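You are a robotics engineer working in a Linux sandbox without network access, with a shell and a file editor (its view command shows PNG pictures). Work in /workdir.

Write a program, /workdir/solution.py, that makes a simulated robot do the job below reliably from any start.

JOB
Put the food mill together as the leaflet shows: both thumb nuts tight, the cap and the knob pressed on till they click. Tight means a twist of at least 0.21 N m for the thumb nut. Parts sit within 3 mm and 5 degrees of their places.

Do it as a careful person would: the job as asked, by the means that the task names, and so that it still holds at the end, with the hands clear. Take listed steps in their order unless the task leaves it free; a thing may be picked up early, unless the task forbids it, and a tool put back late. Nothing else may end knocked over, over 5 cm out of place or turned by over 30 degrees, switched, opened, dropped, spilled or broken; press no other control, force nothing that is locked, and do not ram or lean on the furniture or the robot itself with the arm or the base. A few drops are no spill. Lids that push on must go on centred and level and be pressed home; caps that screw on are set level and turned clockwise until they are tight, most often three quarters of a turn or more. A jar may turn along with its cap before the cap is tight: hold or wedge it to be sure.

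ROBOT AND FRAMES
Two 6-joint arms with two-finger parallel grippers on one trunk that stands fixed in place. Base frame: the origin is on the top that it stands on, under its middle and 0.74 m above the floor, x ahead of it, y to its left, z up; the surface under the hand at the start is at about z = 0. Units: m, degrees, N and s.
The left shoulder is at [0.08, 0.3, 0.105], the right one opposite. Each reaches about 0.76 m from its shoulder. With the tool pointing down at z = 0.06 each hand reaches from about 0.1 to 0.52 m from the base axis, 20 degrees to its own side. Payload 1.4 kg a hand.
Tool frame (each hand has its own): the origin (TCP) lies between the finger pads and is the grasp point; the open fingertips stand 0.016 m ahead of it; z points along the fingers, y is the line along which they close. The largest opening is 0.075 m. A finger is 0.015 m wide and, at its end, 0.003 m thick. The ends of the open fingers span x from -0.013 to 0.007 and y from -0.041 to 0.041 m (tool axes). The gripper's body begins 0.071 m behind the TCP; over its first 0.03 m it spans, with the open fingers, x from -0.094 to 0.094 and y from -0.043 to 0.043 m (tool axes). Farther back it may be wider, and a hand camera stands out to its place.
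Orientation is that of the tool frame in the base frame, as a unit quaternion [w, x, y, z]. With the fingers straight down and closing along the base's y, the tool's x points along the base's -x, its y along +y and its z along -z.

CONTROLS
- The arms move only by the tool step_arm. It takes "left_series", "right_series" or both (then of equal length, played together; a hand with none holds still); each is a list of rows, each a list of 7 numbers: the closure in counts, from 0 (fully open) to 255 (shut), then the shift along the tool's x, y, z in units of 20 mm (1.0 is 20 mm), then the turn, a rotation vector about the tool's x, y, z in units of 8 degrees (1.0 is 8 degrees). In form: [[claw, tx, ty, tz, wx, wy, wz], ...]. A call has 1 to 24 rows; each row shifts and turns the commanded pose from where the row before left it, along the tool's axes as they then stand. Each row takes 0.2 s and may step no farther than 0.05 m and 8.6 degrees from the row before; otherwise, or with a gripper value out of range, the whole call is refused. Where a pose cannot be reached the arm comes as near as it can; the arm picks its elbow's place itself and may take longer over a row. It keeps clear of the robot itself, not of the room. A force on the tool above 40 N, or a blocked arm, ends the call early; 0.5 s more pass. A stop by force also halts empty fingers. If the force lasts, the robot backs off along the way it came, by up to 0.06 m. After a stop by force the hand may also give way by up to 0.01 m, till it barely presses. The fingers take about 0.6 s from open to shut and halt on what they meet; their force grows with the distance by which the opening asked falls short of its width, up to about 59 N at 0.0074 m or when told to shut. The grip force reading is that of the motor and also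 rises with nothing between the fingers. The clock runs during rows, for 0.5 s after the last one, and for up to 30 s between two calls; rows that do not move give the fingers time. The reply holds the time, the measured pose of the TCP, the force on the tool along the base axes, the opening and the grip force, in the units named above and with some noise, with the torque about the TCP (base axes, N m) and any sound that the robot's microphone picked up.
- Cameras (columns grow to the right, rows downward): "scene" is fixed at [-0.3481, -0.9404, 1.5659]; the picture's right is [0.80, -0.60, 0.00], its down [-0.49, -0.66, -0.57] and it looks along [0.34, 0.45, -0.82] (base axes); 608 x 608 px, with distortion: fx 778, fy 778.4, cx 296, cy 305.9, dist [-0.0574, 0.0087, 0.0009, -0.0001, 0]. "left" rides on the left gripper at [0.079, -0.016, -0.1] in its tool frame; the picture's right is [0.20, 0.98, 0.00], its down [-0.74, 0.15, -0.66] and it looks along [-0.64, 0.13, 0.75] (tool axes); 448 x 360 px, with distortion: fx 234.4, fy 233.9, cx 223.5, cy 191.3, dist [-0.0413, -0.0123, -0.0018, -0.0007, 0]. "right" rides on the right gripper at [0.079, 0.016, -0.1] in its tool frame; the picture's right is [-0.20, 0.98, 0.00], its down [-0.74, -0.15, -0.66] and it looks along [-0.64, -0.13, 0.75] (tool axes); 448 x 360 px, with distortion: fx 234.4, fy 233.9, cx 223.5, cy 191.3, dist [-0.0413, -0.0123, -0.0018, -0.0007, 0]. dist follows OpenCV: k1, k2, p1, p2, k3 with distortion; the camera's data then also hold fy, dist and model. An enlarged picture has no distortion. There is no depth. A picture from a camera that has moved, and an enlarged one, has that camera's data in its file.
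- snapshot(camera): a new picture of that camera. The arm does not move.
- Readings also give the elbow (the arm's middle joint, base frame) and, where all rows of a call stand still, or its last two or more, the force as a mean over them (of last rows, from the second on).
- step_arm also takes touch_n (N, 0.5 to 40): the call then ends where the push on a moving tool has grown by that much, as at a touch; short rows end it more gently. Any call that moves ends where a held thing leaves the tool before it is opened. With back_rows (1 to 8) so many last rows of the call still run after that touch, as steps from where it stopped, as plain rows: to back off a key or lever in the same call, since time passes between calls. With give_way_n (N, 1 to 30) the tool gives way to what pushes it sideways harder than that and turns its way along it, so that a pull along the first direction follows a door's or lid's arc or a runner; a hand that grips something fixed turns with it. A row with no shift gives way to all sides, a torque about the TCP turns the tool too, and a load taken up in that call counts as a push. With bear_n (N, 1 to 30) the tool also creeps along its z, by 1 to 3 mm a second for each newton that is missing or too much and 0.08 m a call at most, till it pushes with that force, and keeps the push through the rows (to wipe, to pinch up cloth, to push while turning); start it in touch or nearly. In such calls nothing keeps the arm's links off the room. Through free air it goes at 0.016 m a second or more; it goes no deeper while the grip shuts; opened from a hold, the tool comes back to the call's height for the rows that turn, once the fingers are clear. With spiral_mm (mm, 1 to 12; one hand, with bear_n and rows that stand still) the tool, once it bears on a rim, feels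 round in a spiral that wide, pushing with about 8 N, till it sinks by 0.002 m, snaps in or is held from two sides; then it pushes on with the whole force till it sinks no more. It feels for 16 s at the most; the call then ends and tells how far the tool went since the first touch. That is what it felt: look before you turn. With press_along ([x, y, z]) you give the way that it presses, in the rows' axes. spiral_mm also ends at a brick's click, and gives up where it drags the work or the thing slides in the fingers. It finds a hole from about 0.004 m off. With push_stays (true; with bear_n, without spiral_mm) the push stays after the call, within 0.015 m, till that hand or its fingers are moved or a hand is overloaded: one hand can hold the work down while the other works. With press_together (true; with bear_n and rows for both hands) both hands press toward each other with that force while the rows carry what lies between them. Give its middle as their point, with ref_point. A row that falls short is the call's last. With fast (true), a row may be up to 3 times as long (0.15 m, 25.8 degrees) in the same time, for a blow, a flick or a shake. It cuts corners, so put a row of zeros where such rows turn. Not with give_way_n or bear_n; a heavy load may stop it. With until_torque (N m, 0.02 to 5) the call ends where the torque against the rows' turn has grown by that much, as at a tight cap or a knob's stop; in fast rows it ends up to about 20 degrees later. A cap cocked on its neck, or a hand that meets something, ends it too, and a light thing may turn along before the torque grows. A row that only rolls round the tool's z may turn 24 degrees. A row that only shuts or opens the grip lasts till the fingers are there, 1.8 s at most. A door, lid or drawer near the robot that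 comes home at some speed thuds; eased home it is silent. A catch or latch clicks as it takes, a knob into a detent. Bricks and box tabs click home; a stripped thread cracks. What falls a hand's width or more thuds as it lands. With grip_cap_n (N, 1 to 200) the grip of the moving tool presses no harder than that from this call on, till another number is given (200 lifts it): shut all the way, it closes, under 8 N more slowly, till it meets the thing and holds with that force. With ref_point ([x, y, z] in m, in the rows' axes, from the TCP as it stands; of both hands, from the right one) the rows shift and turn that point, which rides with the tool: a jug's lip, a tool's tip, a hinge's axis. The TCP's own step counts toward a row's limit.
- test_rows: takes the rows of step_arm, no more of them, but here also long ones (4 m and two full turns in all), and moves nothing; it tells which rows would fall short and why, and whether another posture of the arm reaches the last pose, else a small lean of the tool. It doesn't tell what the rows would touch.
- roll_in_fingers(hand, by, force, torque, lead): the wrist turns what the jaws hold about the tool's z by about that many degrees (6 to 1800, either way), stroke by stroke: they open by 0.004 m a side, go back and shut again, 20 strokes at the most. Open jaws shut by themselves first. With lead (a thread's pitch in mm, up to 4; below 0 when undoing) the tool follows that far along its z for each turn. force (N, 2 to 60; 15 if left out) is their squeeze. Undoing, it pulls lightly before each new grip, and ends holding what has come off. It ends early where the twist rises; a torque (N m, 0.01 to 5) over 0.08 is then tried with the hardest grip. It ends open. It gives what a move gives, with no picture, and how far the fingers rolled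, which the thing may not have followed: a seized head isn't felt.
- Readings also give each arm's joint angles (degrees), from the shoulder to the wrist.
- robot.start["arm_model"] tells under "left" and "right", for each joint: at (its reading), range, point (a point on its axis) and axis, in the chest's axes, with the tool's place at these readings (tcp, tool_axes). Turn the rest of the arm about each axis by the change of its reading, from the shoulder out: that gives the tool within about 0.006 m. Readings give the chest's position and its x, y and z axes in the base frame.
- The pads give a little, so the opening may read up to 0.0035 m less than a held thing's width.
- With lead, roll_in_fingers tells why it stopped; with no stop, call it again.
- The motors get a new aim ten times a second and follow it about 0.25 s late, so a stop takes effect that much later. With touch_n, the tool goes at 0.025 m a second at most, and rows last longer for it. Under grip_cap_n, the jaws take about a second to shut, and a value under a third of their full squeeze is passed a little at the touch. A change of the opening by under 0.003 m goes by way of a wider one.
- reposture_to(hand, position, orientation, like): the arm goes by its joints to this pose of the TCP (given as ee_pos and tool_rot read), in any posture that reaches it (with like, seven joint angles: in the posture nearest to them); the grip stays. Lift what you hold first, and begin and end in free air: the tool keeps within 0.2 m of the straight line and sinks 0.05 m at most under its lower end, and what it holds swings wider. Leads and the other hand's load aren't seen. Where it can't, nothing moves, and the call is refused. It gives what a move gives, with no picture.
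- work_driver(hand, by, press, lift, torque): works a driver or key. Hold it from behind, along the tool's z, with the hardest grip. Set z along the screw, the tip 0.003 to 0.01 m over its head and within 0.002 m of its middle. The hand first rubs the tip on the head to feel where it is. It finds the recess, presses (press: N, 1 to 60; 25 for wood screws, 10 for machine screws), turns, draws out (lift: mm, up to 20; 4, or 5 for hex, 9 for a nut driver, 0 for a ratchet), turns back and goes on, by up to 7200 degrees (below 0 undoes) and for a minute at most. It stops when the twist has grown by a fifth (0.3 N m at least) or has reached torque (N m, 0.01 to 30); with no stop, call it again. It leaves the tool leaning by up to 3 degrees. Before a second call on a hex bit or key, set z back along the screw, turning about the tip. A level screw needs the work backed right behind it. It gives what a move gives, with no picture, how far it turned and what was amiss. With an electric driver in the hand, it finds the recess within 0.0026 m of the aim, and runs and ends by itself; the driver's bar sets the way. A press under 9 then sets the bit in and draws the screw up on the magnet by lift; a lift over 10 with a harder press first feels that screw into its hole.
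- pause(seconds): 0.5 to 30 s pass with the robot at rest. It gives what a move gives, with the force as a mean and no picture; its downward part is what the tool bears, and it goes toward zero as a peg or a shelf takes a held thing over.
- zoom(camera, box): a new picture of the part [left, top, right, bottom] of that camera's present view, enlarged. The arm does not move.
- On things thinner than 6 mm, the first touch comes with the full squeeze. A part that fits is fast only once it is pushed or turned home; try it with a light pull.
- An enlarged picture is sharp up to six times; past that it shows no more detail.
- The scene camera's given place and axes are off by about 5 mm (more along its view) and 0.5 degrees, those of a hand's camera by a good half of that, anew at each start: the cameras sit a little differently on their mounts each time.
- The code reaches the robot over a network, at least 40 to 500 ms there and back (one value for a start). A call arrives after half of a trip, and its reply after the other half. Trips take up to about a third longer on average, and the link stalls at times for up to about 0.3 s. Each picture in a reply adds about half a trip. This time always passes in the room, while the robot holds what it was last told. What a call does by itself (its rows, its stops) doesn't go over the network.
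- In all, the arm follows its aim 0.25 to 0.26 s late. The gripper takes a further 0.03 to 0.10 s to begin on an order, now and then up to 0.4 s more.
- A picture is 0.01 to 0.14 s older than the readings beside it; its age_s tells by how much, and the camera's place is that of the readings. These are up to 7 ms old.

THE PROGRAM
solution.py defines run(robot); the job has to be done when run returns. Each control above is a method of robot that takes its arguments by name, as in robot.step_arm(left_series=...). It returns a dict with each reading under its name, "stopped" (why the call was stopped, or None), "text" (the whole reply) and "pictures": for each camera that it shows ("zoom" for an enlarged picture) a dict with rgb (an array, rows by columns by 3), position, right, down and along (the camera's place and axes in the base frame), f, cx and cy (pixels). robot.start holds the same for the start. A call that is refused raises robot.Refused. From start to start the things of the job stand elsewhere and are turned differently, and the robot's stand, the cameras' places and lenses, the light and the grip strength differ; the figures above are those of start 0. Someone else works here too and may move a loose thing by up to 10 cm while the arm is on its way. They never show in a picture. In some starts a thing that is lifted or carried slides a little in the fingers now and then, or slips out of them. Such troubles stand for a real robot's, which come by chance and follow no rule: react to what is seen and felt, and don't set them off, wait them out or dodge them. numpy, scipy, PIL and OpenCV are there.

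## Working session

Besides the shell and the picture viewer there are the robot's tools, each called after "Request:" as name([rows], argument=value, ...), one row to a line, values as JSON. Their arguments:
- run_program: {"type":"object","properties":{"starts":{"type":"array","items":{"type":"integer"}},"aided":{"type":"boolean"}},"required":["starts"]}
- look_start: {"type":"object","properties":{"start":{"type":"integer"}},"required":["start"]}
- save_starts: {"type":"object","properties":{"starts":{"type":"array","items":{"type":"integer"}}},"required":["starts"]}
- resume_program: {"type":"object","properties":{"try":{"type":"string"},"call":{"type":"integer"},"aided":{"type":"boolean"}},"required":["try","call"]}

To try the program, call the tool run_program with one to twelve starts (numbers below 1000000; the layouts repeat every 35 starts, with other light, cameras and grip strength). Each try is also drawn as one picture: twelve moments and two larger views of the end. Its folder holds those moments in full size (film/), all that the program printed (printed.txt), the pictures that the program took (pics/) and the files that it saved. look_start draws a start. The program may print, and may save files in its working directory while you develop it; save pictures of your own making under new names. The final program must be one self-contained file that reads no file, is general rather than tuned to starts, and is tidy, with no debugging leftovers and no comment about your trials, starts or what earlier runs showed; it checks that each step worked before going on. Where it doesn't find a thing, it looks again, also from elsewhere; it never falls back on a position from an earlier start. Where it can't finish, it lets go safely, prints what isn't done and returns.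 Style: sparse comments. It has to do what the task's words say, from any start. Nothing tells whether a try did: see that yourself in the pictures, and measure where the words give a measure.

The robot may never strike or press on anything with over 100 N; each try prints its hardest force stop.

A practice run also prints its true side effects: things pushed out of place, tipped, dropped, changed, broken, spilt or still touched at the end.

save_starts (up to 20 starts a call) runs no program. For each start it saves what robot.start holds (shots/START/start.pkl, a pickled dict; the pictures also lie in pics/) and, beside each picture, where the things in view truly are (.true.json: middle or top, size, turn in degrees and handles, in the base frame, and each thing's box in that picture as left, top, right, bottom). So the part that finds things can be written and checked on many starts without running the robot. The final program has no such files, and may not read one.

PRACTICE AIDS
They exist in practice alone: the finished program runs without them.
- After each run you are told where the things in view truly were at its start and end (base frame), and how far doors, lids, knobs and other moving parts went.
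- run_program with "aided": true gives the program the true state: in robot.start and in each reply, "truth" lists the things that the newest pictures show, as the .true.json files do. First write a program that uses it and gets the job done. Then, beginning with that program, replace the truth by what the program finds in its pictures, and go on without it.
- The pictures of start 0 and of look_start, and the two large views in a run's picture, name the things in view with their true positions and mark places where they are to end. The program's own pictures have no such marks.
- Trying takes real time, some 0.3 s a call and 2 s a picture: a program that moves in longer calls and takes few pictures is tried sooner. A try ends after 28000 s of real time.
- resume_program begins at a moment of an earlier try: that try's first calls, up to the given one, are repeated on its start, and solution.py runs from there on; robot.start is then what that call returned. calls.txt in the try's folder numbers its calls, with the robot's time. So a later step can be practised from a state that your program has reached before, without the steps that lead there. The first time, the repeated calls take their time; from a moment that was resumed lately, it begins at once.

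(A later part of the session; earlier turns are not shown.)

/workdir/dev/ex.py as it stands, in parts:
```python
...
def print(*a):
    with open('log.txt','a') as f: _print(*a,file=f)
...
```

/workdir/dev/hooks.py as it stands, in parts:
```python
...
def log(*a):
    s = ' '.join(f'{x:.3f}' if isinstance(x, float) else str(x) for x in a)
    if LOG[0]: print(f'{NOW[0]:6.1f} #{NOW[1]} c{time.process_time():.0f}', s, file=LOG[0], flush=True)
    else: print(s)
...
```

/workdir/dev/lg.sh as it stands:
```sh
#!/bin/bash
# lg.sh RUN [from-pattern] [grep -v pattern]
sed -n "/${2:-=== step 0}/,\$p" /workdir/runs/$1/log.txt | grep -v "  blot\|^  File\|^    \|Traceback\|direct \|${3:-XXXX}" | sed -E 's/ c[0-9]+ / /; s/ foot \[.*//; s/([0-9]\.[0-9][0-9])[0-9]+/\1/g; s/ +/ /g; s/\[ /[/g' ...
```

```bash
cd /workdir; cat dev/bench.py /tmp/b1.py /tmp/ed.py build.py; cat dev/hooks.py dev/run_drop.py; ls runs | tail -30; du -sh runs; df -h /workdir | tail -1; ls runs/021_start48 | head -20
```

```text
import sys; sys.path.insert(0,'/workdir/dev')
from mill import *
import mill
def tru(R,n,n2):
    out={}
    for k in range(n+1,n2+1):
        d=R.calls[k-1][2]
        if not isinstance(d,str):
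            for t in d.get('truth') or []: out.setdefault((KINDS.get(t['name'],t['name']),tuple(t['centre'])),t)
    return out
def cases(run,kinds,limit=4):
    ms=[m for m in marks(run) if m[1]=='measure' and m[2]['loads']]
    ms=[m for m in ms if list(m[2]['loads'].values())[0][0] in kinds]
    by={}
    for m in ms: by.setdefault(len(m[2]['mounted']),[]).append(m)
    return [m for v in by.values() for m in v[:limit]]
def error(S,part,seat,n):
    T=tru(S.robot,n,NOW[1]); foot=[t for (k,_),t in T.items() if k=='mill foot']
    ps=[np.array(t['centre']) for (k,_),t in T.items() if k==part.kind]
    if not foot or not ps: return None
    p=min(ps,key=lambda p:norm(p-part.middle)); f=foot[0]
    yaw=np.arctan2(S.foot.T[1,0],S.foot.T[0,0]); ty=f['yaw']*DEG; ty+=np.round((yaw-ty)/np.pi)*np.pi
    F=shift([*f['centre'][:2],0])@turn(2,ty)
    local=move(inv(S.foot.T),part.middle); e=local-move(inv(F),p)
    return e/MM, (move(inv(F),p)-move(inv(S.foot.T),seat.frame()[:3,3]))/MM
def bench(runs,kinds,prep=None,limit=4,verbose=True):
    E=[]
    for run in runs:
        for m in cases(run,kinds,limit):
            S,args=goto(run,m)
            if prep: prep(S,*args)
            try: S.measure(*args)
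            except (Trouble,EOFError) as e: continue
            r=error(S,args[1],args[2],m[0])
            if r is None: continue
            E.append(r[0]); 
            if verbose: sys.__stdout__.write(f'{run} {m[0]} step{len(S.mounted)} {args[0].name[0]} err {np.round(r[0],1)} true {np.round(r[1],1)}\n')
    E=np.array(E); d=norm(E[:,:2],axis=1)
    sys.__stdout__.write(f'n {len(E)} mean {E.mean(0).round(2)} rms {np.sqrt((E**2).mean(0)).round(2)} >1.5: {(d>1.5).sum()} >2.5: {(d>2.5).sum()}\n')
    return E
mill.log=lambda *a:None
if __name__=='__main__':
    bench(['021_start%d'%s for s in (22,24,25,46,48,52,53,70)],['nut'],limit=3)
import sys; sys.path.insert(0,'/workdir/dev')
from bench import *
def snap(S,arm,part,seat):
    for b,st in zip(S.mounted,STEPS):
        if st[1]=='foot' and b.kind not in ('nut','bowl'):
            se=Seat(S,*st); P=each(se.frame(),se.turns)
            b.T=P[norm(rotvec(inv(b.T)@P),axis=1).argmin()]
runs=['021_start%d'%s for s in (22,24,25,46,48,52,53,70)]
for f in eval(sys.argv[1]):
    FOCUS[:]=f; print(f,flush=True)
    bench(runs,['nut'],snap,limit=3,verbose=False)

def sub(p,*pairs):
    p='/workdir/src/'+p; s=open(p).read()
    for a,b in pairs:
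        assert a in s,(p,a); s=s.replace(a,b)
    open(p,'w').write(s)
def cut(p,a,b,new):
    p='/workdir/src/'+p; s=open(p).read(); i=s.index(a); j=s.index(b,i) if b else len(s); open(p,'w').write(s[:i]+new+s[j:])
import sys,glob,re
dev='final' not in sys.argv
extra=[a for a in sys.argv[1:] if a.endswith('.py')]
s=''.join(open(f).read() for f in sorted(glob.glob('/workdir/src/*.py')))
if dev:
    s="import os,sys\nos.environ['OPENBLAS_NUM_THREADS']='1'\nif __name__!='mill':\n    __name__='mill'; _m=type(sys)('mill'); _g=globals()\n    def _get(n):\n        if n in _g: return _g[n]\n        raise AttributeError(n)\n    _m.__getattr__=_get; sys.modules['mill']=_m\n"+s+'\n\n'+open('/workdir/dev/hooks.py').read()
    open('/workdir/dev/mill.py','w').write(s)
    s+=''.join('\n'+open(f).read() for f in extra)
else: s=''.join(l for l in s.splitlines(True) if not l.rstrip().endswith('# DEV'))
if 'lib' not in sys.argv: open('/workdir/solution.py','w').write(s)
compile(s,'solution.py','exec'); print(len(s.splitlines()),'lines')
import pickle, time, sys, glob
from PIL import Image
np.set_printoptions(precision=3, suppress=True, linewidth=190)
LOG = [None]; NOW = [0.0, 0]
def log(*a):
    s = ' '.join(f'{x:.3f}' if isinstance(x, float) else str(x) for x in a)
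    if LOG[0]: print(f'{NOW[0]:6.1f} #{NOW[1]} c{time.process_time():.0f}', s, file=LOG[0], flush=True)
    else: print(s)
def draw(view, bodies, scale=1, others=()):
    im = cv2.resize(view.rgb, None, fx=scale, fy=scale, interpolation=cv2.INTER_CUBIC); im = np.uint8(255 * (im / 255) ** 0.7)
    for b in bodies:
        o = Outline(view, b, others, 900)
        for u in np.round((o.u + 0.5) * scale - 0.5).astype(int): im[u[1], u[0]] = (0, 255, 255)
    return im
def sheet(ims, cols, out, scale=1):
    h, w = max(i.shape[0] for i in ims), max(i.shape[1] for i in ims)
    ims = [np.pad(i, ((0, h - i.shape[0]), (0, w - i.shape[1]), (0, 0))) for i in ims]; ims += [ims[0] * 0] * (-len(ims) % cols)
    a = np.vstack([np.hstack(ims[i:i + cols]) for i in range(0, len(ims), cols)])
    Image.fromarray(cv2.resize(a, None, fx=scale, fy=scale, interpolation=cv2.INTER_AREA)).save(out)
class Fake:
    def __init__(s, start): s.start = start
VIEWS = []
def keep_view(v): v.n = NOW[1]
class Tape:
    """Records every reply, so that a try can be replayed offline."""
    def __init__(s, robot):
        s.r, s.start, s.Refused = robot, robot.start, robot.Refused
        s.f = open('tape.pkl', 'wb'); pickle.dump(dict(robot.start), s.f); LOG[0] = open('log.txt', 'w'); MARKS[0] = open('marks.pkl', 'wb')
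    def __getattr__(s, name):
        def call(**a):
            NOW[1] += 1
            t0 = time.time()
            try: r = getattr(s.r, name)(**a)
            except s.r.Refused as e:
                pickle.dump((name, a, str(e)), s.f); log('REFUSED', name, str(e)); raise
            d = dict(r); d['pictures'] = {k: {x: y for x, y in p.items() if x != 'rgb'} for k, p in r.get('pictures', {}).items()}
            d['wall'] = time.time() - t0; note_truth(r)
            pickle.dump((name, a, d), s.f); s.f.flush(); NOW[0] = r.get('time_s', NOW[0])
            if r.get('stopped'): log('stopped:', r['stopped'])
            return r
        return call
class Replay:
    class Refused(Exception): pass
    def __init__(s, run, strict=True):
        s.dir = f'/workdir/runs/{run}'; f = open(s.dir + '/tape.pkl', 'rb'); s.start = pickle.load(f); s.calls = []; s.strict = strict; NOW[1] = 0
        while True:
            try: s.calls.append(pickle.load(f))
            except Exception: break
    def reply(s, k):
        name, a, d = s.calls[k - 1]
        if isinstance(d, str): raise s.Refused(d)
        files = [f for f in sorted(glob.glob(f'{s.dir}/pics/*.png'), key=lambda f: int(f.split('/')[-1].split('_')[0])) if '/000_' not in f]
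        n = sum(len(c[2]['pictures']) for c in s.calls[:k - 1] if not isinstance(c[2], str))
        d = dict(d); d['pictures'] = {c: dict(p, rgb=np.array(Image.open(files[n]).convert('RGB'))) for c, p in d['pictures'].items()}
        return d
    def __getattr__(s, name):
        def call(**a):
            NOW[1] += 1
            if NOW[1] > len(s.calls) or s.calls[NOW[1] - 1][0] != name: raise EOFError(f'tape ends or diverges at {NOW[1]}')
            r = s.reply(NOW[1]); NOW[0] = r.get('time_s', NOW[0]); return r
        return call
def load_views(run):
    """All pictures of a taped try as views of a fresh Sight."""
    R = Replay(run); S = Survey(R); V = []
    for k, (name, a, d) in enumerate(R.calls):
        if isinstance(d, str): continue
        if name in ('snapshot', 'zoom'):
            NOW[1] = k; V.append(S.snap({x.name: x for x in S.arms}.get(a['camera']), a.get('box')))
        else: S.report(d)
    return S, V, R
KINDS = dict(zip(['catch bowl','spacer tube','mill hopper','sieve disc','mill paddle','thrust bush','mill bridge','mill crank','thumb nut','spindle cap','crank knob'], 'bowl tube hopper sieve paddle bush bridge crank nut cap knob'.split()))
def truth(s):
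    import json
    T = []
    for c in ('scene', 'left', 'right'):
        for t in json.load(open(f'/workdir/shots/{s}/pics/000_{c}.true.json'))['things']:
            if t['name'] in KINDS and not any(t['name'] == u['name'] and t['centre'] == u['centre'] for u in T): T.append(dict(t, kind=KINDS[t['name']]))
    return T
def dump(S, name, *extra):
    r = S.robot; S.robot = None; S.pools = {}
    for a in S.arms: a.robot = None
    pickle.dump((S, *extra), open(name, 'wb')); S.robot = r
    for a in S.arms: a.robot = r
def heights_picture(S):
    h = stamp(S.clutter, S.standing()); im = cv2.applyColorMap(np.uint8(np.clip(np.sqrt(h / 0.2), 0, 1) * 255), cv2.COLORMAP_TURBO)[..., ::-1]
    return np.ascontiguousarray(im[160:560, 50:950][::-1, ::-1])
def flags_picture(v):
    im = v.rgb // 3
    for f, c in ((FOREIGN, (90, 90, 160)), (GROUND, (0, 90, 0)), (DARK, (0, 0, 0)), (PALE, (255, 255, 255)), (RED, (255, 0, 0)), (TAN, (255, 200, 0))): im[v.flags & f > 0] = c
    return im
def keep_fit(views, bodies, others, name):
    if LOG[0] and views:
        os.makedirs('fits', exist_ok=True)
        sheet([draw(v, bodies, 1 if v.arm else 0.735, others) for v in views], 3, f'fits/{NOW[1]:04d}_{name}_{bodies[-1].kind}.jpg')
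def checkpoint(S, name, *extra):
    if LOG[0]:
        hands = [a.hands for a in S.arms]
        for a in S.arms: a.hands = {}
        pools = S.pools; dump(S, f'cp_{NOW[1] + BASE[0]:04d}_{name}.pkl', *extra); S.pools = pools
        for a, h in zip(S.arms, hands): a.hands = h
BASE = [0]
def restore(robot, pattern):
    f = sorted(glob.glob('/workdir/runs/' + pattern))[-1]; S, *extra = pickle.load(open(f, 'rb')); BASE[0] = int(f.split('cp_')[1][:4])
    S.robot = robot
    for a in S.arms: a.robot = robot
    for b in S.parts + list(S.loads.values()): b.mesh = SHAPES[b.kind]
    S.last_seen, S.shunned = getattr(S, 'last_seen', {}), getattr(S, 'shunned', [])
    for b in S.loads.values(): b.grip = getattr(b, 'grip', None) or GRIPS[b.kind]
    return (S, *extra)
TRUTH = {}
def note_truth(r):
    seen = {}
    for t in r.get('truth') or []:
        seen.setdefault(KINDS.get(t['name'], t['name']), []).append(t)
    TRUTH.update(seen)
def true(kind):
    return ' ; '.join(f"{kind} {np.array(t['centre'])*1000} yaw {t.get('yaw')} tilt {t.get('tilt')} z {t.get('foot_top_z')}" for t in TRUTH.get(kind, []))
def start_number(): return int(os.getcwd().split('start')[-1].split('_')[0])
def light(S):
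    """Small copy of what changes."""
    b = lambda x: (x.kind, x.T.copy())
    return dict(arms=[{k: copy.deepcopy(getattr(a, k)) for k in ('reading', 'width', 'aim', 'claw', 'adrift', 'force', 'moment')} for a in S.arms], foot=S.foot.T.copy(), home=S.home,
                parts=[b(x) for x in S.parts], mounted=[S.parts.index(x) for x in S.mounted], loads={a.name: b(x) for a, x in S.loads.items()}, grips={a.name: [g.costs is x.grip.costs or (g.kind, g.width, g.opening, g.hinge) == (x.kind, x.grip.width, x.grip.opening, x.grip.hinge) for g in ALLGRIPS].index(True) for a, x in S.loads.items()}, last_seen=dict(S.last_seen), shunned=[(a.name, T) for a, T in S.shunned], squeeze=S.squeeze, origin=S.origin, rng=rng.bit_generator.state)
def mark(S, name, *args):
    if MARKS[0]:
        code = lambda x: ('arm', x.name) if isinstance(x, Arm) else ('part', S.parts.index(x)) if isinstance(x, Body) and x in S.parts else ('body', x.kind, x.T.copy()) if isinstance(x, Body) else ('seat', len(S.mounted) - (x.kind == 'nut' and len(S.mounted) > 8 and S.mounted[-1].kind == 'nut' and np.allclose(x.place[0, 3], STEPS[len(S.mounted) - 1][2] * MM))) if isinstance(x, Seat) else ('raw', x)
        pickle.dump((NOW[1], name, light(S), [code(x) for x in args]), MARKS[0]); MARKS[0].flush()
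def marks(run):
    f, out = open(f'/workdir/runs/{run}/marks.pkl', 'rb'), []
    while True:
        try: out.append(pickle.load(f))
        except Exception: return out
def goto(run, m, cache={}):
    """The job as it was at a mark, on a replay of the tape."""
    n, name, L, args = m
    cp = [f for f in sorted(glob.glob(f'/workdir/runs/{run}/cp_*')) if int(f.split('cp_')[1][:4]) <= n and '_step' in f][-1]
    if cp not in cache:
        R = cache.get(run) or Replay(run); cache.clear(); cache[run] = R; cache[cp] = restore(R, cp.split('runs/')[1])[0]
    S = cache[cp]; BASE[0] = 0; NOW[1] = n; arms = {a.name: a for a in S.arms}
    for a, d in zip(S.arms, L['arms']): a.__dict__.update(copy.deepcopy(d))
    S.foot.T, S.home, S.origin = L['foot'].copy(), L['home'], L['origin']; S.parts = [Body(SHAPES[k], T.copy(), k) for k, T in L['parts']]
    S.mounted = [S.parts[i] for i in L['mounted']]; S.loads = {arms[a]: Body(SHAPES[k], T.copy(), k) for a, (k, T) in L['loads'].items()}; rng.bit_generator.state = L['rng']
    for a, b in S.loads.items(): b.grip = ALLGRIPS[L['grips'][a.name]] if 'grips' in L else GRIPS[b.kind]
    S.last_seen, S.shunned, S.squeeze = dict(L.get('last_seen', {})), [(arms[a], T) for a, T in L.get('shunned', [])], L.get('squeeze')
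    return S, [arms[x[1]] if x[0] == 'arm' else S.parts[x[1]] if x[0] == 'part' else Body(SHAPES[x[1]], x[2].copy(), x[1], ([b.grip for b in S.loads.values()] + [GRIPS[x[1]]])[0]) if x[0] == 'body' else Seat(S, *STEPS[x[1]]) if x[0] == 'seat' else x[1] for x in args]
def views_between(S, a, b):
    """The pictures of calls a+1..b."""
    R, out = S.robot, []
    for k in range(a + 1, min(b, len(R.calls)) + 1):
        name, args, d = R.calls[k - 1]
        if isinstance(d, str): continue
        if name in ('snapshot', 'zoom'):
            NOW[1] = k - 1; out.append(S.snap({x.name: x for x in S.arms}.get(args['camera']), args.get('box'))); out[-1].zoomed = name == 'zoom'
        else: S.report(d)
    return out
MARKS = [None]
ALLGRIPS = list(GRIPS.values()) + MAKESHIFTS
DROPS = {20: {0: .9, 4: .6, 7: .9, 10: .6}, 21: {2: .9, 5: .5, 8: .9, 11: .4}, 22: {3: .5, 6: .95, 9: .5, 12: .3},
         23: {1: .5, 4: .93, 7: .5, 10: .95}, 24: {2: .5, 5: .9, 6: .5, 8: .6}, 25: {3: .93, 6: .8, 9: .95}}
_hover, _do = Job.hover, Job.do
def hover(S, arm, seat, twist):
    f = DROPS.get(start_number(), {}).pop(len(S.mounted), None)
    if f:
        S.find_stack(); way = S.space(arm).route(S.course(arm, seat, twist, seat.clear)[0], S.loads[arm], 0.003)
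        if way:
            way = np.array([arm.q] + way); at = np.r_[0, np.cumsum(norm(np.diff(arm.tool(way)[:, :3, 3], axis=0), axis=1))]; f *= at[-1]
            for q in list(way[1:][at[1:] < f]) + [np.array([np.interp(f, at, j) for j in way.T])]: S.reach(arm, q)
            log('INJECT', seat.kind, S.held(arm).middle - S.foot.middle * [1, 1, 0]); arm.grip(S.loads[arm].grip.opening + 0.01); raise Slip('injected')
    return _hover(S, arm, seat, twist)
Job.hover = hover
_locate = Job.locate
def locate(S, kind, choose):
    if NOW[0] > 2700: raise RuntimeError('dev time limit')
    part = _locate(S, kind, choose)
    if part and kind in S.last_seen: log('REFOUND', kind, part.middle, true(kind))
    return part
Job.locate = locate
017_start1
017_start3
017_start4
017_start5
017_start6
017_start8
017_start9
018_start1
018_start3
018_start4
018_start5
018_start6
018_start8
018_start9
019_start1
019_start4
020_start1
020_start36
021_start20
021_start21
021_start22
021_start23
021_start24
021_start25
021_start46
021_start48
021_start50
021_start52
021_start53
021_start70
5.2G	runs
/dev/vda        252G  7.3G   74G   9% /
calls.txt
cp_0083_step_.pkl
cp_0091_step0.pkl
cp_0134_step1.pkl
film.png
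fits
log.txt
marks.pkl
printed.txt
solution.py
tape.pkl
```

```bash
cd /workdir; for r in runs/021_*; do echo $r $(ls $r | grep -c cp_) $(wc -l < $r/calls.txt) $(wc -l < $r/log.txt) $(du -sm $r | cut -f1) $(ls $r/fits | wc -l) $(ls $r/pics 2>/dev/null | wc -l) $(tail -1 $r/log.txt | cut -c1-60); done; ls -la runs/021_start48; nproc; free -g
```

```text
runs/021_start20 6 552 242 120 59 0 988.2 #552 c196 END
runs/021_start21 8 1289 325 159 74 0 2731.3 #1289 c740 END
runs/021_start22 6 1071 441 124 96 0 1961.2 #1072 c328 END
runs/021_start23 0 644 291 10 70 0 1058.2 #644 c225 END
runs/021_start24 8 1075 366 159 83 0 1977.1 #1075 c417 END
runs/021_start25 15 1247 502 288 118 0 2168.8 #1247 c271 END
runs/021_start46 1 1102 427 31 95 0 2350.4 #1102 c330 END
runs/021_start48 3 1543 731 74 173 0 2987.7 #1543 c372 END
runs/021_start50 6 868 346 122 81 0 1464.9 #868 c312 END
runs/021_start52 6 1555 671 130 166 0 2866.0 #1555 c372 END
runs/021_start53 8 944 379 160 90 0 1784.7 #945 c229 END
runs/021_start70 9 1041 443 178 101 0 1879.7 #1041 c249 END
total 66984
drwxr-xr-x  3 agent agent     4096 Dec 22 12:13 .
drwxr-xr-x 81 agent agent     4096 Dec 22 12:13 ..
-rw-r--r--  1 agent agent    32074 Jan  1  1970 calls.txt
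-rw-r--r--  1 agent agent 19441993 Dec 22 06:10 cp_0083_step_.pkl
-rw-r--r--  1 agent agent 19441993 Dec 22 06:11 cp_0091_step0.pkl
-rw-r--r--  1 agent agent 19481336 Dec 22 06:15 cp_0134_step1.pkl
-rw-r--r--  1 agent agent  1132944 Jan  1  1970 film.png
drwxr-xr-x  2 agent agent    12288 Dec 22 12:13 fits
-rw-r--r--  1 agent agent    52481 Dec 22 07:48 log.txt
-rw-r--r--  1 agent agent   780196 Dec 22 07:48 marks.pkl
-rw-r--r--  1 agent agent        7 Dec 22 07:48 printed.txt
-rw-r--r--  1 agent agent   141451 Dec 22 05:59 solution.py
-rw-r--r--  1 agent agent  8047686 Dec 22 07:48 tape.pkl
2
               total        used        free      shared  buff/cache   available
Mem:               3           0           1           0           2           3
Swap:              0           0           0
```

```bash
cd /workdir; cat src/30_vision.py
```

```text
# ---------------------------------------------------------------- fitting shapes to pictures

class Body:
    def __init__(self, mesh, T, kind=None, grip=None):
        self.mesh, self.T, self.kind, self.grip = mesh, T, kind, grip

    @property
    def middle(self):
        return move(self.T, self.mesh.middle)


def camera_pose(picture):
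    u, _, v = np.linalg.svd(np.c_[picture['right'], picture['down'], picture['along']])
    return pose(u @ v, picture['position'])


class View:
    """An undistorted picture, its camera's pose T, and the robot's own parts that may stand in the way."""
    known = None

    def __init__(self, picture):
        self.rgb, self.f = np.asarray(picture['rgb']), picture['f']
        self.centre = np.array([picture['cx'], picture['cy']])
        self.K = np.array([[self.f, 0, self.centre[0]], [0, self.f, self.centre[1]], [0, 0, 1]])
        if picture.get('dist') is not None:
            lens = self.K.copy()
            lens[1, 1] = picture['fy']
            self.rgb = cv2.undistort(self.rgb, lens, np.asarray(picture['dist']), None, self.K)
        self.size = np.array(self.rgb.shape[1::-1])
        self.T = camera_pose(picture)
        self.riders, self.screens, self.arm, self.q, self.maps = [], [], None, None, {}

    def pixel(self, P):
        return self.centre + self.f * P[..., :2] / np.maximum(P[..., 2:], MM)

    def project(self, P):
        return self.pixel(move(inv(self.T), P))

    def shows(self, u, rim=3):
        return ((u > rim) & (u < self.size - 1 - rim)).all(-1)

    def obstacles(self, bodies):
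        """Meshes with their poses in the camera's frame."""
        back = inv(self.T)
        return self.riders + [(b.mesh, back @ b.T) for b in self.screens + list(bodies)]

    def mask(self, obstacles):
        out = np.zeros(self.rgb.shape[:2], np.uint8)
        for mesh, M in obstacles:
            P = move(M, mesh.points)[mesh.faces[mesh.normals @ inv(M)[:3, 3] > mesh.levels]]
            for corners in np.round(self.pixel(P[P[..., 2].min(1) > 0.01]) * 8).astype(np.int32):
                cv2.fillConvexPoly(out, corners, 1, shift=3)
        return out

    def on_level(self, z):
        """The homography from (x, y) at this height to pixels."""
        M = inv(self.T)[:3]
        return self.K @ np.c_[M[:, :2], M[:, 2] * z + M[:, 3]]


def hidden(P, mesh, M, slack):
    """Which of these points, in the camera's frame, lie behind the mesh."""
    out, rays = np.zeros(len(P), bool), unit(P)
    middle = move(M, mesh.middle)
    near = np.flatnonzero(middle @ middle - (rays @ middle) ** 2 < mesh.radius ** 2)
    front = mesh.faces[mesh.normals @ inv(M)[:3, 3] - mesh.levels > 1e-6] if len(near) else []
    if len(front):
        a, b, c = move(M, mesh.points)[front.T]
        sides = np.cross([b, c, a], [c, a, b])
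        sides = (sides / (sides[0] * a).sum(1)[:, None]).astype(np.float32)
        a, b, c = sides @ (P[near] - slack * rays[near]).T.astype(np.float32)
        out[near] = ((np.minimum(np.minimum(a, b), c) >= -1e-6) & (a + b + c > 1)).any(0)
    return out


class Outline:
    """Samples along the edges that a body should show in a view."""

    def __init__(self, view, body, others=(), count=240):
        self.view, self.body = view, body
        mesh, M = body.mesh, inv(view.T) @ body.T
        front = (mesh.normals @ inv(M)[:3, 3] > mesh.levels)[mesh.flanks]
        rim = front[:, 0] != front[:, 1]
        shown = np.flatnonzero(rim | (mesh.sharp & front[:, 0]))
        a, b = move(M, mesh.points)[mesh.edges[shown].T]
        length = np.minimum(norm(view.pixel(a) - view.pixel(b), axis=1), 700) * (np.maximum(a, b)[:, 2] > 0.03)
        ends = np.cumsum(length)
        at = np.arange(1, ends[-1], max(2.5, ends[-1] / (8 * count)))
        k = np.searchsorted(ends, at)
        P = b[k] + ((ends[k] - at) / length[k])[:, None] * (a - b)[k]
        keep = np.flatnonzero((P[:, 2] > 0.03) & view.shows(view.pixel(P)))
        if len(keep) > count:
            keep = keep[np.linspace(0, len(keep) - 1, count).astype(int)]
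        keep = keep[~hidden(P[keep], mesh, M, 0.4 * MM)]
        whole = len(keep)
        for other, N in view.obstacles(o for o in others if o is not body):
            if len(keep):
                keep = keep[~hidden(P[keep], other, N, 1.5 * MM)]
        self.share = len(keep) / max(whole, 1)
        P, k = P[keep], k[keep]
        self.points, self.u, self.rim = move(inv(M), P), view.pixel(P), rim[shown][k]
        self.ways, self.along = unit(b - a)[k] @ M[:3, :3], unit(view.pixel(P + 1e-3 * (b - a)[k]) - self.u)
        self.across = self.along[:, ::-1] * [1, -1]
        self.fine = view.f * MM / np.median(P[:, 2]) if len(P) else 1.0      # pixels per mm

    def __len__(self):
        return len(self.u)

    def seek(self, reach, image):
        """Notes the strongest colour steps across each sample."""
        offsets = np.arange(-int(reach) - 3, int(reach) + 4)
        line = self.u[:, None] + offsets[:, None] * self.across[:, None]
        profile = sum(cv2.remap(image, (line + side * self.along[:, None]).astype(np.float32), None, cv2.INTER_LINEAR,
                                borderMode=cv2.BORDER_REPLICATE).astype(np.float32) for side in (-1.3, 0, 1.3))
        profile = profile.reshape(len(self), len(offsets), -1)
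        step = norm(2 * (profile[:, 3:-1] - profile[:, 1:-3]) + (profile[:, 4:] - profile[:, :-4]) / 2, axis=2) / 18
        left, mid, right = step[:, :-2], step[:, 1:-1], step[:, 2:]
        peaks = np.where((mid >= left) & (mid > right) & (mid > 2.2), mid, 0)
        best = np.arange(len(self))[:, None], np.argsort(-peaks, axis=1)[:, :4]
        exact = offsets[3:-3] + (left - right) / 2 / np.minimum(left - 2 * mid + right, -1e-6)
        strength = peaks[best]
        self.found = np.where(strength > 0, exact[best], 1e3)
        self.trust = np.minimum(strength / 10, 1) * np.sqrt(strength / (strength[:, :1] + 1e-9))

    def misfit(self, scale):
        """Each sample's distance to its likeliest edge, its weight, and its slope over a twist of the body."""
        view, W = self.view, move(self.body.T, self.points)
        P = move(inv(view.T), W)
        gaps = self.found - ((view.pixel(P) - self.u) * self.across).sum(1)[:, None]
        weights = self.trust / (1 + (gaps / scale) ** 2) ** 2
        best = np.arange(len(P)), weights.argmax(1)
        slope = view.f / P[:, 2:] * np.c_[self.across, -(self.across * P[:, :2]).sum(1) / P[:, 2]] @ view.T[:3, :3].T
        return gaps[best], weights[best], np.c_[slope, np.cross(W, slope)]

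    def agreement(self):
        slack = max(1.5, 0.45 * self.fine)
        gaps, weights, _ = self.misfit(slack)
        return np.minimum(3 * weights, 1) * (abs(gaps) < slack)


class Freedom:
    """Unknowns that move views or bodies. Each member has a basis from the unknowns to its twist in the base frame."""

    def __init__(self, bases, spread, x=None):
        self.bases, self.spread = bases, np.asarray(spread, float)
        self.x = np.zeros(len(self.spread)) if x is None else x.copy()


def loose(members, pivot, slide, tilt, axes=np.eye(3)):
    """Lets the members move as one, by about so many mm along and degrees about the axes."""
    basis = np.block([[axes, np.cross(pivot, axes.T).T], [np.zeros((3, 3)), axes]])
    spread = np.r_[np.broadcast_to(slide, 3) * MM, np.broadcast_to(tilt, 3) * DEG]
    return Freedom({member: basis for member in members}, spread)


def depth_free(view, point):
    """Lets the camera slide toward the point, so that a slight error in a shape's size is not taken for depth."""
    return Freedom({view: np.r_[unit(point - view.T[:3, 3]), 0, 0, 0][:, None]}, [8 * MM])


def align(pairs, freedoms, reaches, others=(), paint=None, count=240, pixels=False):
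    """Moves what is free till the bodies' outlines lie on the views' edges. reaches: in mm, or in pixels."""
    ends = np.cumsum([0] + [len(f.x) for f in freedoms])
    bases = {}
    for f, a, b in zip(freedoms, ends, ends[1:]):
        for member, basis in f.bases.items():
            bases.setdefault(member, np.zeros((6, ends[-1])))[:, a:b] = basis
    x, prior = np.concatenate([f.x for f in freedoms]), np.concatenate([f.spread for f in freedoms]) ** -2
    for reach in reaches:
        outlines = [o for o in (Outline(view, body, others, count) for view, body in pairs) if len(o) > 3]
        for o in outlines:
            o.reach = reach if pixels else max(reach * o.fine, 3)
            o.seek(o.reach, paint(o.view, o.body) if paint else o.view.rgb)
        for share in (0.7, 0.5, 0.35, 0.25):
            H, g = np.diag(prior), -prior * x
            for o in outlines:
                scale = max(share * o.reach, 0.9)
                gaps, weights, J = o.misfit(scale)
                B = np.zeros((6, len(x))) + bases.get(o.body, 0) - bases.get(o.view, 0)
                Jw = J.T * weights / scale ** 2
                H, g = H + B.T @ (Jw @ J) @ B, g + B.T @ (Jw @ gaps)
            step = np.linalg.solve(H, g)
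            x += step
            for member, basis in bases.items():
                twist, at = basis @ step, member.T[:3, 3]
                member.T = shift(twist[:3] + np.cross(twist[3:], at)) @ spin(twist[3:], at) @ member.T
    for f, a, b in zip(freedoms, ends, ends[1:]):
        f.x = x[a:b]
    return outlines


def agreement(outlines):
    return np.concatenate([o.agreement() for o in outlines]).mean() if outlines else 0.0


def edge_maps(view, coarse):
    """Edge strength in eight directions, in the picture shrunk by this factor.

    Where the view has a mask of what is known, that counts for nothing, and the rest only as far as it stands out.
    """
    if coarse not in view.maps:
        image = cv2.GaussianBlur(view.rgb.astype(np.float32), (0, 0), 0.5 * coarse + 0.3)
        image = cv2.resize(image, None, fx=1 / coarse, fy=1 / coarse)
        gx, gy = cv2.Sobel(image, -1, 1, 0, scale=1 / 8), cv2.Sobel(image, -1, 0, 1, scale=1 / 8)
        xx, xy, yy = (gx * gx).sum(2), (gx * gy).sum(2), (gy * gy).sum(2)
        steep, way = np.sqrt(xx + yy), np.arctan2(2 * xy, xx - yy) / 2
        strength = 255 * steep / (steep + 3) * steep / (cv2.dilate(steep, np.ones((3, 3))) + 1e-3)
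        maps = [np.uint8(strength * np.cos(way - k * np.pi / 8) ** 6) for k in range(8)]
        maps = [np.maximum(m, cv2.dilate(m, np.ones((3, 3))) // 4 * 3) for m in maps]
        if view.known is not None:
            fresh = cv2.resize(view.known, image.shape[1::-1], interpolation=cv2.INTER_NEAREST) == 0
            maps = [np.uint8(np.clip(50 + fresh * (m - cv2.blur(np.float32(m), (13, 13))), 0, 255)) for m in maps]
        view.maps[coarse] = np.array(maps)
    return view.maps[coarse]


SIDES = unit(np.c_[turn(2, np.arange(240) * 2.39996)[:, :2, 0], np.tan(np.arcsin(np.linspace(-0.995, 0.995, 240)))])


def contour(mesh, side):
    """Points on the edges that the mesh shows to this side, and the edges' directions."""
    if side not in mesh.contours:
        eye = mesh.middle + 0.25 * SIDES[side]
        front = (mesh.normals @ eye > mesh.levels)[mesh.flanks]
        a, b = mesh.points[mesh.edges[(front[:, 0] != front[:, 1]) | (mesh.sharp & front[:, 0])].T]
        length = norm(np.cross(b - a, SIDES[side]), axis=1)
        at = np.linspace(0.003, 0.997, 160) * length.sum()
        k = np.searchsorted(np.cumsum(length), at)
        P = b[k] + ((np.cumsum(length)[k] - at) / length[k])[:, None] * (a - b)[k]
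        keep = np.flatnonzero(~hidden(P - eye, mesh, shift(-eye), 0.4 * MM))
        keep = keep[np.linspace(0, len(keep) - 1, 48).astype(int)]
        mesh.contours[side] = P[keep], unit(b - a)[k[keep]]
    return mesh.contours[side]


def tally(view, P, ways, shifts, grain, covered=None):
    """For each set of edge points (base frame) and each shift: how much of it lies on edges, to about this grain."""
    middle = P[0].mean(0)
    coarse = int(np.clip(np.round(grain * view.f / norm(view.T[:3, 3] - middle) / 1.3), 1, 8))
    maps = edge_maps(view, coarse)
    if covered is not None:
        maps = np.where(cv2.resize(np.uint8(covered), maps.shape[:0:-1], interpolation=cv2.INTER_NEAREST), np.uint8(50), maps)
    u = view.project(P)
    along = view.project(P + MM * ways) - u
    ways = np.round(np.arctan2(along[..., 0], -along[..., 1]) * 8 / np.pi).astype(np.int32) % 8
    steps = np.round((view.project(middle + shifts) - view.project(middle)) / coarse).astype(np.int32).clip(-99, 99)
    rim = 2 * abs(steps).max() + 2
    maps = np.pad(maps, ((0, 0), (rim, rim), (rim, rim)), constant_values=50)
    _, rows, columns = maps.shape
    u = np.clip(np.round((u + 0.5) / coarse - 0.5) + rim, rim // 2, [columns - rim // 2 - 1, rows - rim // 2 - 1]).astype(np.int32)
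    at, steps = (ways * rows + u[..., 1]) * columns + u[..., 0], steps[:, 1] * columns + steps[:, 0]
    total = np.zeros((len(P), len(steps)), np.uint16)
    for point in at.T:
        total += maps.take(point[:, None] + steps)
    return total / np.float32(255 * at.shape[1])


def votes(view, mesh, poses, shifts, grain, covered=None):
    """The tally for a mesh in each of these poses."""
    sides, which = np.unique(((move(inv(poses), view.T[:3, 3]) - mesh.middle) @ SIDES.T).argmax(1), return_inverse=True)
    P, ways = np.swapaxes([contour(mesh, side) for side in sides], 0, 1)[:, which]
    return tally(view, move(poses, P), move(poses, P + ways) - move(poses, P), shifts, grain, covered)


def best_step(bodies, views, others, shifts, grain, motions=np.eye(4)[None], caution=1.0):
    """The motion and shift after which the bodies' outlines lie best on the views' edges; small ones are preferred."""
    outlines = [o for o in (Outline(view, body, others, 90) for view in views for body in bodies) if len(o) > 5]
    total = np.ones((len(motions), len(shifts)))
    for o in outlines:
        poses = motions @ o.body.T
        total += len(o) * tally(o.view, move(poses, o.points), o.ways @ np.swapaxes(poses[:, :3, :3], 1, 2), shifts, grain)
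    total *= 1 - caution * (22 * norm(shifts, axis=1) + 0.25 * norm(rotvec(motions), axis=1)[:, None])
    m, k = np.unravel_index(total.argmax(), total.shape)
    return shift(shifts[k]) @ motions[m]


def carry(members, motion):
    for member in members:
        member.T = motion @ member.T


def lattice(reach, step, heights=(0,)):
    """Shifts within a disc, at each of these heights."""
    line = np.arange(-round(reach / step), round(reach / step) + 1) * step
    return np.array([[x, y, z] for x in line for y in line for z in heights if np.hypot(x, y) < reach + step / 2])


def find_spin(part, views, reach):
    """Turns a part about its own axis, by so many degrees at most, till its trims lie on the views' edges."""
    if part.kind in TRIMS and reach:
        spins = degrees(-reach, reach + 0.1, 0.75)
        score = sum(votes(view, TRIMS[part.kind], part.T @ turn(2, spins), lattice(MM, MM), 1.3 * MM, view.mask(view.obstacles(())))
                    for view in views)
        part.T = part.T @ turn(2, spins[(score.max(1) * (1 - 0.06 * abs(spins))).argmax()])
```

```bash
cd /workdir; cat > /tmp/rubs.py <<'E'
import glob,re,sys,collections
st=collections.defaultdict(list)
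for f in sorted(glob.glob('/workdir/runs/%s/log.txt'%sys.argv[1])):
    kind=None
    for l in open(f):
        w=l.split()
        if '=== step' in l: kind=w[-1]
        if len(w)>5 and w[3]=='rubbed':
            a,b=float(w[4]),float(w[5]); st[kind].append((round(a),b<a-2.5))
for k,v in st.items():
    c=collections.defaultdict(lambda:[0,0])
    for h,ok in v: c[int(round(h/4)*4)][0]+=ok; c[int(round(h/4)*4)][1]+=1
    print(k,len(v),' '.join(f'{h}:{a}/{b}' for h,(a,b) in sorted(c.items())))
E
python /tmp/rubs.py '0[12][0189]_*'; grep -h "=== step" runs/021*/log.txt | awk '{print $NF}' | sort | uniq -c; sed -n 60,140p src/20_shapes.py
```

```text
tube 7 0:0/1 4:0/1 104:1/1 108:1/1 112:3/3
bridge 44 0:0/1 4:0/3 8:2/3 12:4/18 16:1/7 20:0/1 24:3/7 28:3/4
hopper 44 0:0/2 4:0/3 8:0/2 12:1/2 16:1/1 24:1/1 28:1/6 32:4/18 40:0/2 44:0/1 64:0/1 68:0/1 72:0/1 92:0/2 100:0/1
paddle 33 4:0/2 16:2/2 20:4/11 28:0/3 32:0/12 40:0/2 48:0/1
bush 28 40:6/28
nut 175 12:0/3 16:2/169 20:0/3
knob 1 16:1/1
     12 bowl
     10 bridge
     10 bush
      3 cap
      5 crank
     12 hopper
      3 knob
     15 nut
     11 paddle
     12 sieve
     24 tube
def lathe(*profile, n=32, x=0.0, hollow=False):
    return loft(*[ring(r, z, n, x) for r, z in profile], hollow=hollow)


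def rect(x0, x1, y0, y1, z, r=0.0):
    corners = (x1 - r, y1 - r), (x0 + r, y1 - r), (x0 + r, y0 + r), (x1 - r, y0 + r)
    return np.array([[x + r * np.cos(a), y + r * np.sin(a), z] for k, (x, y) in enumerate(corners)
                     for a in (k + np.linspace(0, 1, 5 if r else 1)) * np.pi / 2])


def box(x0, x1, y0, y1, z0, z1, r=0.0):
    return loft(rect(x0, x1, y0, y1, z0, r), rect(x0, x1, y0, y1, z1, r))


def rod(a, b, r, n=10, ends=0.0):
    a, b = np.array(a, float), np.array(b, float)
    z = unit(b - a)
    x = unit(np.cross(z, [0.3, 0.5, 0.8]))
    V, F = lathe((r, -ends), (r, norm(b - a) + ends), n=n)
    return a + V @ np.array([x, np.cross(z, x), z]), F


def bore(r, z0, z1, x):
    return lathe((r, z0), (r + 0.3, (z0 + z1) / 2), (r, z1 + 0.01), n=16, x=x, hollow=True)


def blade(start):
    return loft(*[move(turn(2, (start + 120 * t) * DEG) @ rise(0.3 + 15.7 * t),
                       [[9, 0, 0], [9, 0, 3.2], [43, 0, 3.2], [43, 0, 0]]) for t in np.linspace(0, 1, 13)])


def jaw(side, width, pad=False):
    """One finger in the tool's frame; pad: only the part whose edges show clearly."""
    levels = [(-61, -95, 5.4, 25.6), (-53, -95, 4.2, 24), (-42, -61, 3.1, 20.6)]
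    if pad:
        levels = [(-60.8, -72, 5.4, 25.6), (-48, -62.7, 3.5, 23.1)]
    return loft(*[rect(x, 6.5, *sorted(side * (width / 2 + np.array([inner, outer]))), z)
                  for z, x, inner, outer in levels + [(-10.7, -29.1, 0.9, 7.6), (16, -5.9, 0, 2.8)]])


def gripper(width, side):
    """The whole hand at this opening (mm)."""
    span = max(width / 2 + 27, 46)
    return Mesh(jaw(1, width), jaw(-1, width), box(-95, 7, -span, span, -69, -61), box(-90, 4, -46, 46, -88, -69),
                rod((-44, 0, -88), (-44, 0, -150), 31), rod((-20, 0, -120), (80, -16 * side, -114), 7, 4),
                rod((79, -16 * side, -100), (95, -19 * side, -119), 16, 8))


ROD_X, ROD_TOP, BOARD_TOP, FOOT_TOP = 102, 153.2, 16, 28
FOOT_PLATE = box(-124.5, 124.5, -69.5, 69.5, BOARD_TOP, FOOT_TOP, 24)
FOOT_RING = lathe((52.5, FOOT_TOP), (50.5, 33), (48.5, 33), (46.5, FOOT_TOP), (47.5, 23), n=48, hollow=True)
RODS = [lathe((3.9, FOOT_TOP), (3.9, 151.5), (2.9, ROD_TOP), n=16, x=x) for x in (-ROD_X, ROD_X)]
BOARD = Mesh(box(-408, 408, -88, 218, 0, BOARD_TOP))
FOOT = Mesh(FOOT_PLATE, FOOT_RING, *RODS)
LOBES = 14.4 + 0.52 * np.cos(np.arange(48) * np.pi / 2)
EARS = box(81, 117, -15, 15, 56, 59), box(-117, -81, -15, 15, 56, 59), bore(5, 56, 59, ROD_X), bore(5, 56, 59, -ROD_X)

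SHAPES = {
    'tube': Mesh(lathe((4.55, 0), (10.86, 0), (10.86, 95), (4.55, 95), hollow=True)),
    'bowl': Mesh(lathe((41.6, 0), (55.9, 12), (62.4, 26), (69.9, 44.7), (68.6, 46), (59.4, 26), (52.9, 13),
                       (42.3, 4), n=48)),
    'hopper': Mesh(lathe((41.9, 0), (49.8, 0), (49.8, 10.6), (81.2, 58.9), (78.5, 59), (48, 10.6), (48, 3.3),
                         (41.9, 3.3), n=48, hollow=True), *EARS),
    'sieve': Mesh(lathe((47, 0), (47, 2.7), n=48), lathe((6.1, 2.7), (6.1, 19.7), (4.2, 23.5), n=16)),
    'paddle': Mesh(lathe((11.9, 0), (11.9, 24.5), (10.9, 25.5), n=24), lathe((6.4, 25.5), (6.4, 64.2), (5.6, 65), n=20),
                   box(-4, 4, -4, 4, 65, 76.2), lathe((2.9, 76.2), (2.9, 86.3), (1.8, 87.4), n=16), blade(0), blade(180)),
    'bush': Mesh(lathe((7.2, 0), (11.9, 0), (11.9, 27), (7.2, 27), hollow=True)),
    'bridge': Mesh(box(-117, 117, -13.85, 13.85, 0, 10),
                   bore(4.7, 0, 10, ROD_X), bore(4.7, 0, 10, -ROD_X), bore(7.75, 0, 10, 0)),
    'nut': Mesh(loft(ring(4.3, 0, 48), ring(9.56, 0, 48), ring(9.56, 5, 48), ring(LOBES, 5, 48), ring(LOBES, 17, 48),
                     ring(4.3, 18, 48), hollow=True)),
    'crank': Mesh(loft(rect(-4.93, 4.93, -4.93, 4.93, 0, 0.05), rect(-12, 72.3, -12.1, 12.1, 0, 6),
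                       rect(-12, 72.3, -12.1, 12.1, 10.9, 6), rect(-4.93, 4.93, -4.93, 4.93, 10.9, 0.05), hollow=True),
                  lathe((4.46, 10.9), (4.46, 29.8), (3.2, 31), n=16, x=62.4)),
    'knob': Mesh(lathe((4.5, 15), (4.5, 0), (10.9, 0), (10.9, 7), (14.4, 16), (14.9, 22), (14.9, 34), (13.7, 38.5),
                       (10.8, 41), (6, 42))),
    'cap': Mesh(lathe((3.25, 9), (3.25, 0), (10.9, 0), (10.9, 13), (10.5, 15), (9.3, 16.4), (7, 17))),
}
TRIMS = {'hopper': Mesh(*EARS), 'paddle': Mesh(blade(0), blade(180)), 'crank': SHAPES['crank']}     # what shows a spin
```

```bash
cd /workdir; cat /tmp/nuts.py | head -40; W=150 dev/lg.sh 021_start70 "=== step 8" "turned\|tighten" | head -70
```

```text
import glob,re,sys
for f in sorted(glob.glob('runs/0*/log.txt')):
    t=open(f).read()
    for m in re.finditer(r'=== step (\d+) nut(.*?)(?==== step|\Z)',t,re.S):
        s=''
        for l in m[2].split('\n'):
            if 'line up' in l:
                x=re.search(r'line up ([\d.]+).*settled ([\d.]+)',l)
                if x: s+=' L%.1f/%.1f'%(float(x[1]),float(x[2]))
            elif ' slid ' in l:
                x=l.split(' slid ')[1].split(); s+=' s%.0f'%float(x[1])
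            elif ' rubbed ' in l:
                x=l.split(' rubbed ')[1].split(); s+='r' if float(x[1])>14 else 'R!'
            elif 'plan nut' in l: s+=' P'+l.split('plan nut')[1].split()[1][0]+l.split('pitch')[1].split()[0][:4]
        print(f[5:16],m[1],s[:230])
 939.9 #559 === step 8 nut
 960.8 #571 inspect nut 0.76 [0.12 -0.19 0.01 ] [0.75 2.86 -1.94 ] 1.42
 960.8 #571 plan nut 7.04 right True pitch 7.50 False None
 966.2 #575 pregrasp nut 0.74 [-0.86 0.60 0.00] [1.91]
 975.5 #581 at grasp [10.58 7.81 4.46] [-0.4 1.2 2.3]
 977.9 #582 TROUBLE the fingers are blocked at the nut
 986.7 #591 inspect nut 0.85 [0.12 -0.19 0.01 ] [-0.08 2.54 1.32] 0.60
 986.7 #591 plan nut 9.34 right True pitch 11.00 False None
 993.1 #595 pregrasp nut 0.41 [0.97 -0.31 0.00] [2.95]
 998.8 #599 at grasp [0.35 -0.23 -0.74] [2.6 -0.5 3.8]
1000.0 #600 gripped 28.20 [-0.13 0.38 -0.64]
1003.8 #603 held [np.float64(0.58), np.float64(0.5)]
1003.8 #603 in hand nut 0.49 moved [-1.14 -0.50 0.16] [0.10 2.40 -0.07] [2.76]
1003.8 #604 stack [np.float64(0.85)] [-0.50 0.60] 0.62
1019.2 #612 held [np.float64(0.53), np.float64(0.44)]
1019.2 #612 measure nut [1, 1] 0.57 0.73 moved [1.72 2.29 -2.20] [-0.37 -3.41 0.74] st [0.3 3. 1. ]
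1022.3 #615 held [np.float64(0.53), np.float64(0.42)]
1022.3 #615 measure nut [1, 1] 0.58 0.73 moved [-0.39 -1.04 0.68] [-0.91 0.12 0.46] st [0.3 2.4 1.3]
1027.8 #619 line up 0.75 [6.88] settled 1.24
1031.0 #620 slid 7.80 16.53 0.76 [1.8 3.7 6.9]
1036.4 #621 rubbed 16.53 16.51 1.62 [-0.8 -2.4 0.1]
1039.0 #622 slid 8.51 16.54 1.61 [0.4 1.5 5.6]
1044.5 #623 rubbed 16.54 16.43 1.88 [-0.2 -1.6 0. ]
1047.1 #624 slid 8.43 16.44 2.08 [2. 2.5 5.4]
1052.6 #625 rubbed 16.44 16.86 2.40 [4.2 3.4 5.1]
1052.6 #627 held [np.float64(0.54), np.float64(0.46)]
1052.6 #627 measure nut [1, 1] 0.57 0.75 moved [-0.24 0.45 -0.17] [-0.06 0.24 1.01] st [-1. 3.5 1.9]
1052.6 #627 reached 16.16
1060.6 #632 held [np.float64(0.55), np.float64(0.48)]
1060.6 #632 measure nut [1, 1] 0.57 0.71 moved [-1.44 -2.28 1.26] [0.14 3.53 0.30] st [-1.3 2.7 2.5]
1066.5 #635 line up 0.39 [5.76] settled 0.45
1069.3 #636 slid 7.80 16.68 0.66 [1.1 1.8 6.3]
1074.7 #637 rubbed 16.68 16.98 1.40 [-0.9 -3. -2.1]
1077.1 #638 slid 8.98 16.98 1.48 [1.9 1.4 5. ]
1082.6 #639 rubbed 16.98 17.08 2.91 [0.2 -1.2 0.8]
1085.2 #640 slid 9.08 17.10 2.83 [1.3 3.1 5.5]
1090.6 #641 rubbed 17.10 17.53 5.14 [2. 4.5 6.9]
1090.6 #643 held [np.float64(0.68), np.float64(0.54)]
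1090.6 #643 measure nut [1, 1] 0.63 0.77 moved [-0.12 0.24 0.05 ] [0.31 -0.67 0.81] st [-1.8 2.4 2.9]
1090.6 #643 reached 17.31
1099.3 #648 held [np.float64(0.58), np.float64(0.51)]
1099.3 #648 measure nut [1, 1] 0.59 0.75 moved [1.24 1.37 -1.36] [-0.34 -1.21 0.00] st [-1.8 2.4 2.5]
1104.8 #652 line up 3.79 [4.23] settled 0.23
1108.0 #653 slid 7.80 15.74 2.02 [1.4 2.5 6.4]
1113.4 #654 rubbed 15.74 15.55 3.15 [0. 2.6 4.6]
1115.8 #655 slid 7.55 15.85 2.79 [2. 2.7 6.1]
1121.2 #656 rubbed 15.85 15.98 3.62 [2.9 3.1 4.7]
1123.8 #657 slid 7.98 15.66 3.42 [2. 2.4 5.5]
1129.3 #658 rubbed 15.66 15.69 4.78 [-0.4 -1.9 -1.9]
1129.3 #660 held [np.float64(0.61), np.float64(0.53)]
1129.3 #660 measure nut [1, 1] 0.62 0.76 moved [-0.24 0.51 0.53] [-0.4 -1.19 0.63] st [-0.5 1.6 2.4]
1129.3 #660 reached 16.37
1136.7 #663 TROUBLE the nut does not go down onto its seat
1152.8 #670 stack [] [0. 0.] 0.00
1168.4 #677 held [np.float64(0.51), np.float64(0.48)]
1168.4 #677 measure nut [1, 1] 0.62 0.70 moved [1.02 0.63 -0.93] [0.40 0.03 0.90] st [1.1 2.2 1.3]
1171.5 #680 held [np.float64(0.61), np.float64(0.53)]
1171.5 #680 measure nut [1, 1] 0.69 0.73 moved [-0.56 -0.56 0.75] [0.34 -0.09 1.20] st [-0.2 2. 2.2]
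1176.8 #684 line up 1.75 [2.52] settled 0.04
1179.8 #685 slid 7.80 8.72 1.11 [1.6 2.7 3. ]
1179.8 #687 held [np.float64(0.63), np.float64(0.52)]
1179.8 #687 measure nut [1, 1] 0.74 0.76 moved [-0.13 -0.56 0.02] [0.35 1.01 1.09] st [-0.8 2. 2.9]
1179.8 #687 reached 8.15
1187.0 #693 measure nut [1, 1] 0.87 0.76 moved [0.53 -0.62 -0.52 ] [1.53 -1.97 5.56] st [-0.8 1.8 3.2]
1187.0 #693 seated? nut 0.87 1.72 [7.52] 0.87
1187.0 #694 stack [np.float64(0.89)] [-0.12 0.00] 0.06
1197.5 #699 measure nut [1, 1] 0.97 0.78 moved [0.84 3.21 0.20] [2.00 -0.33 8.63] st [1.9 2.5 0.5]
1197.5 #699 stroke left 28
1351.2 #755 stopped: stopped in row 13 (left hand): the torque grew by the amount asked; the commanded pose is now the measured one
1380.4 #776 stopped: stopped in row 3 (left hand): the torque grew by the amount asked; the commanded pose is now the measured one
```

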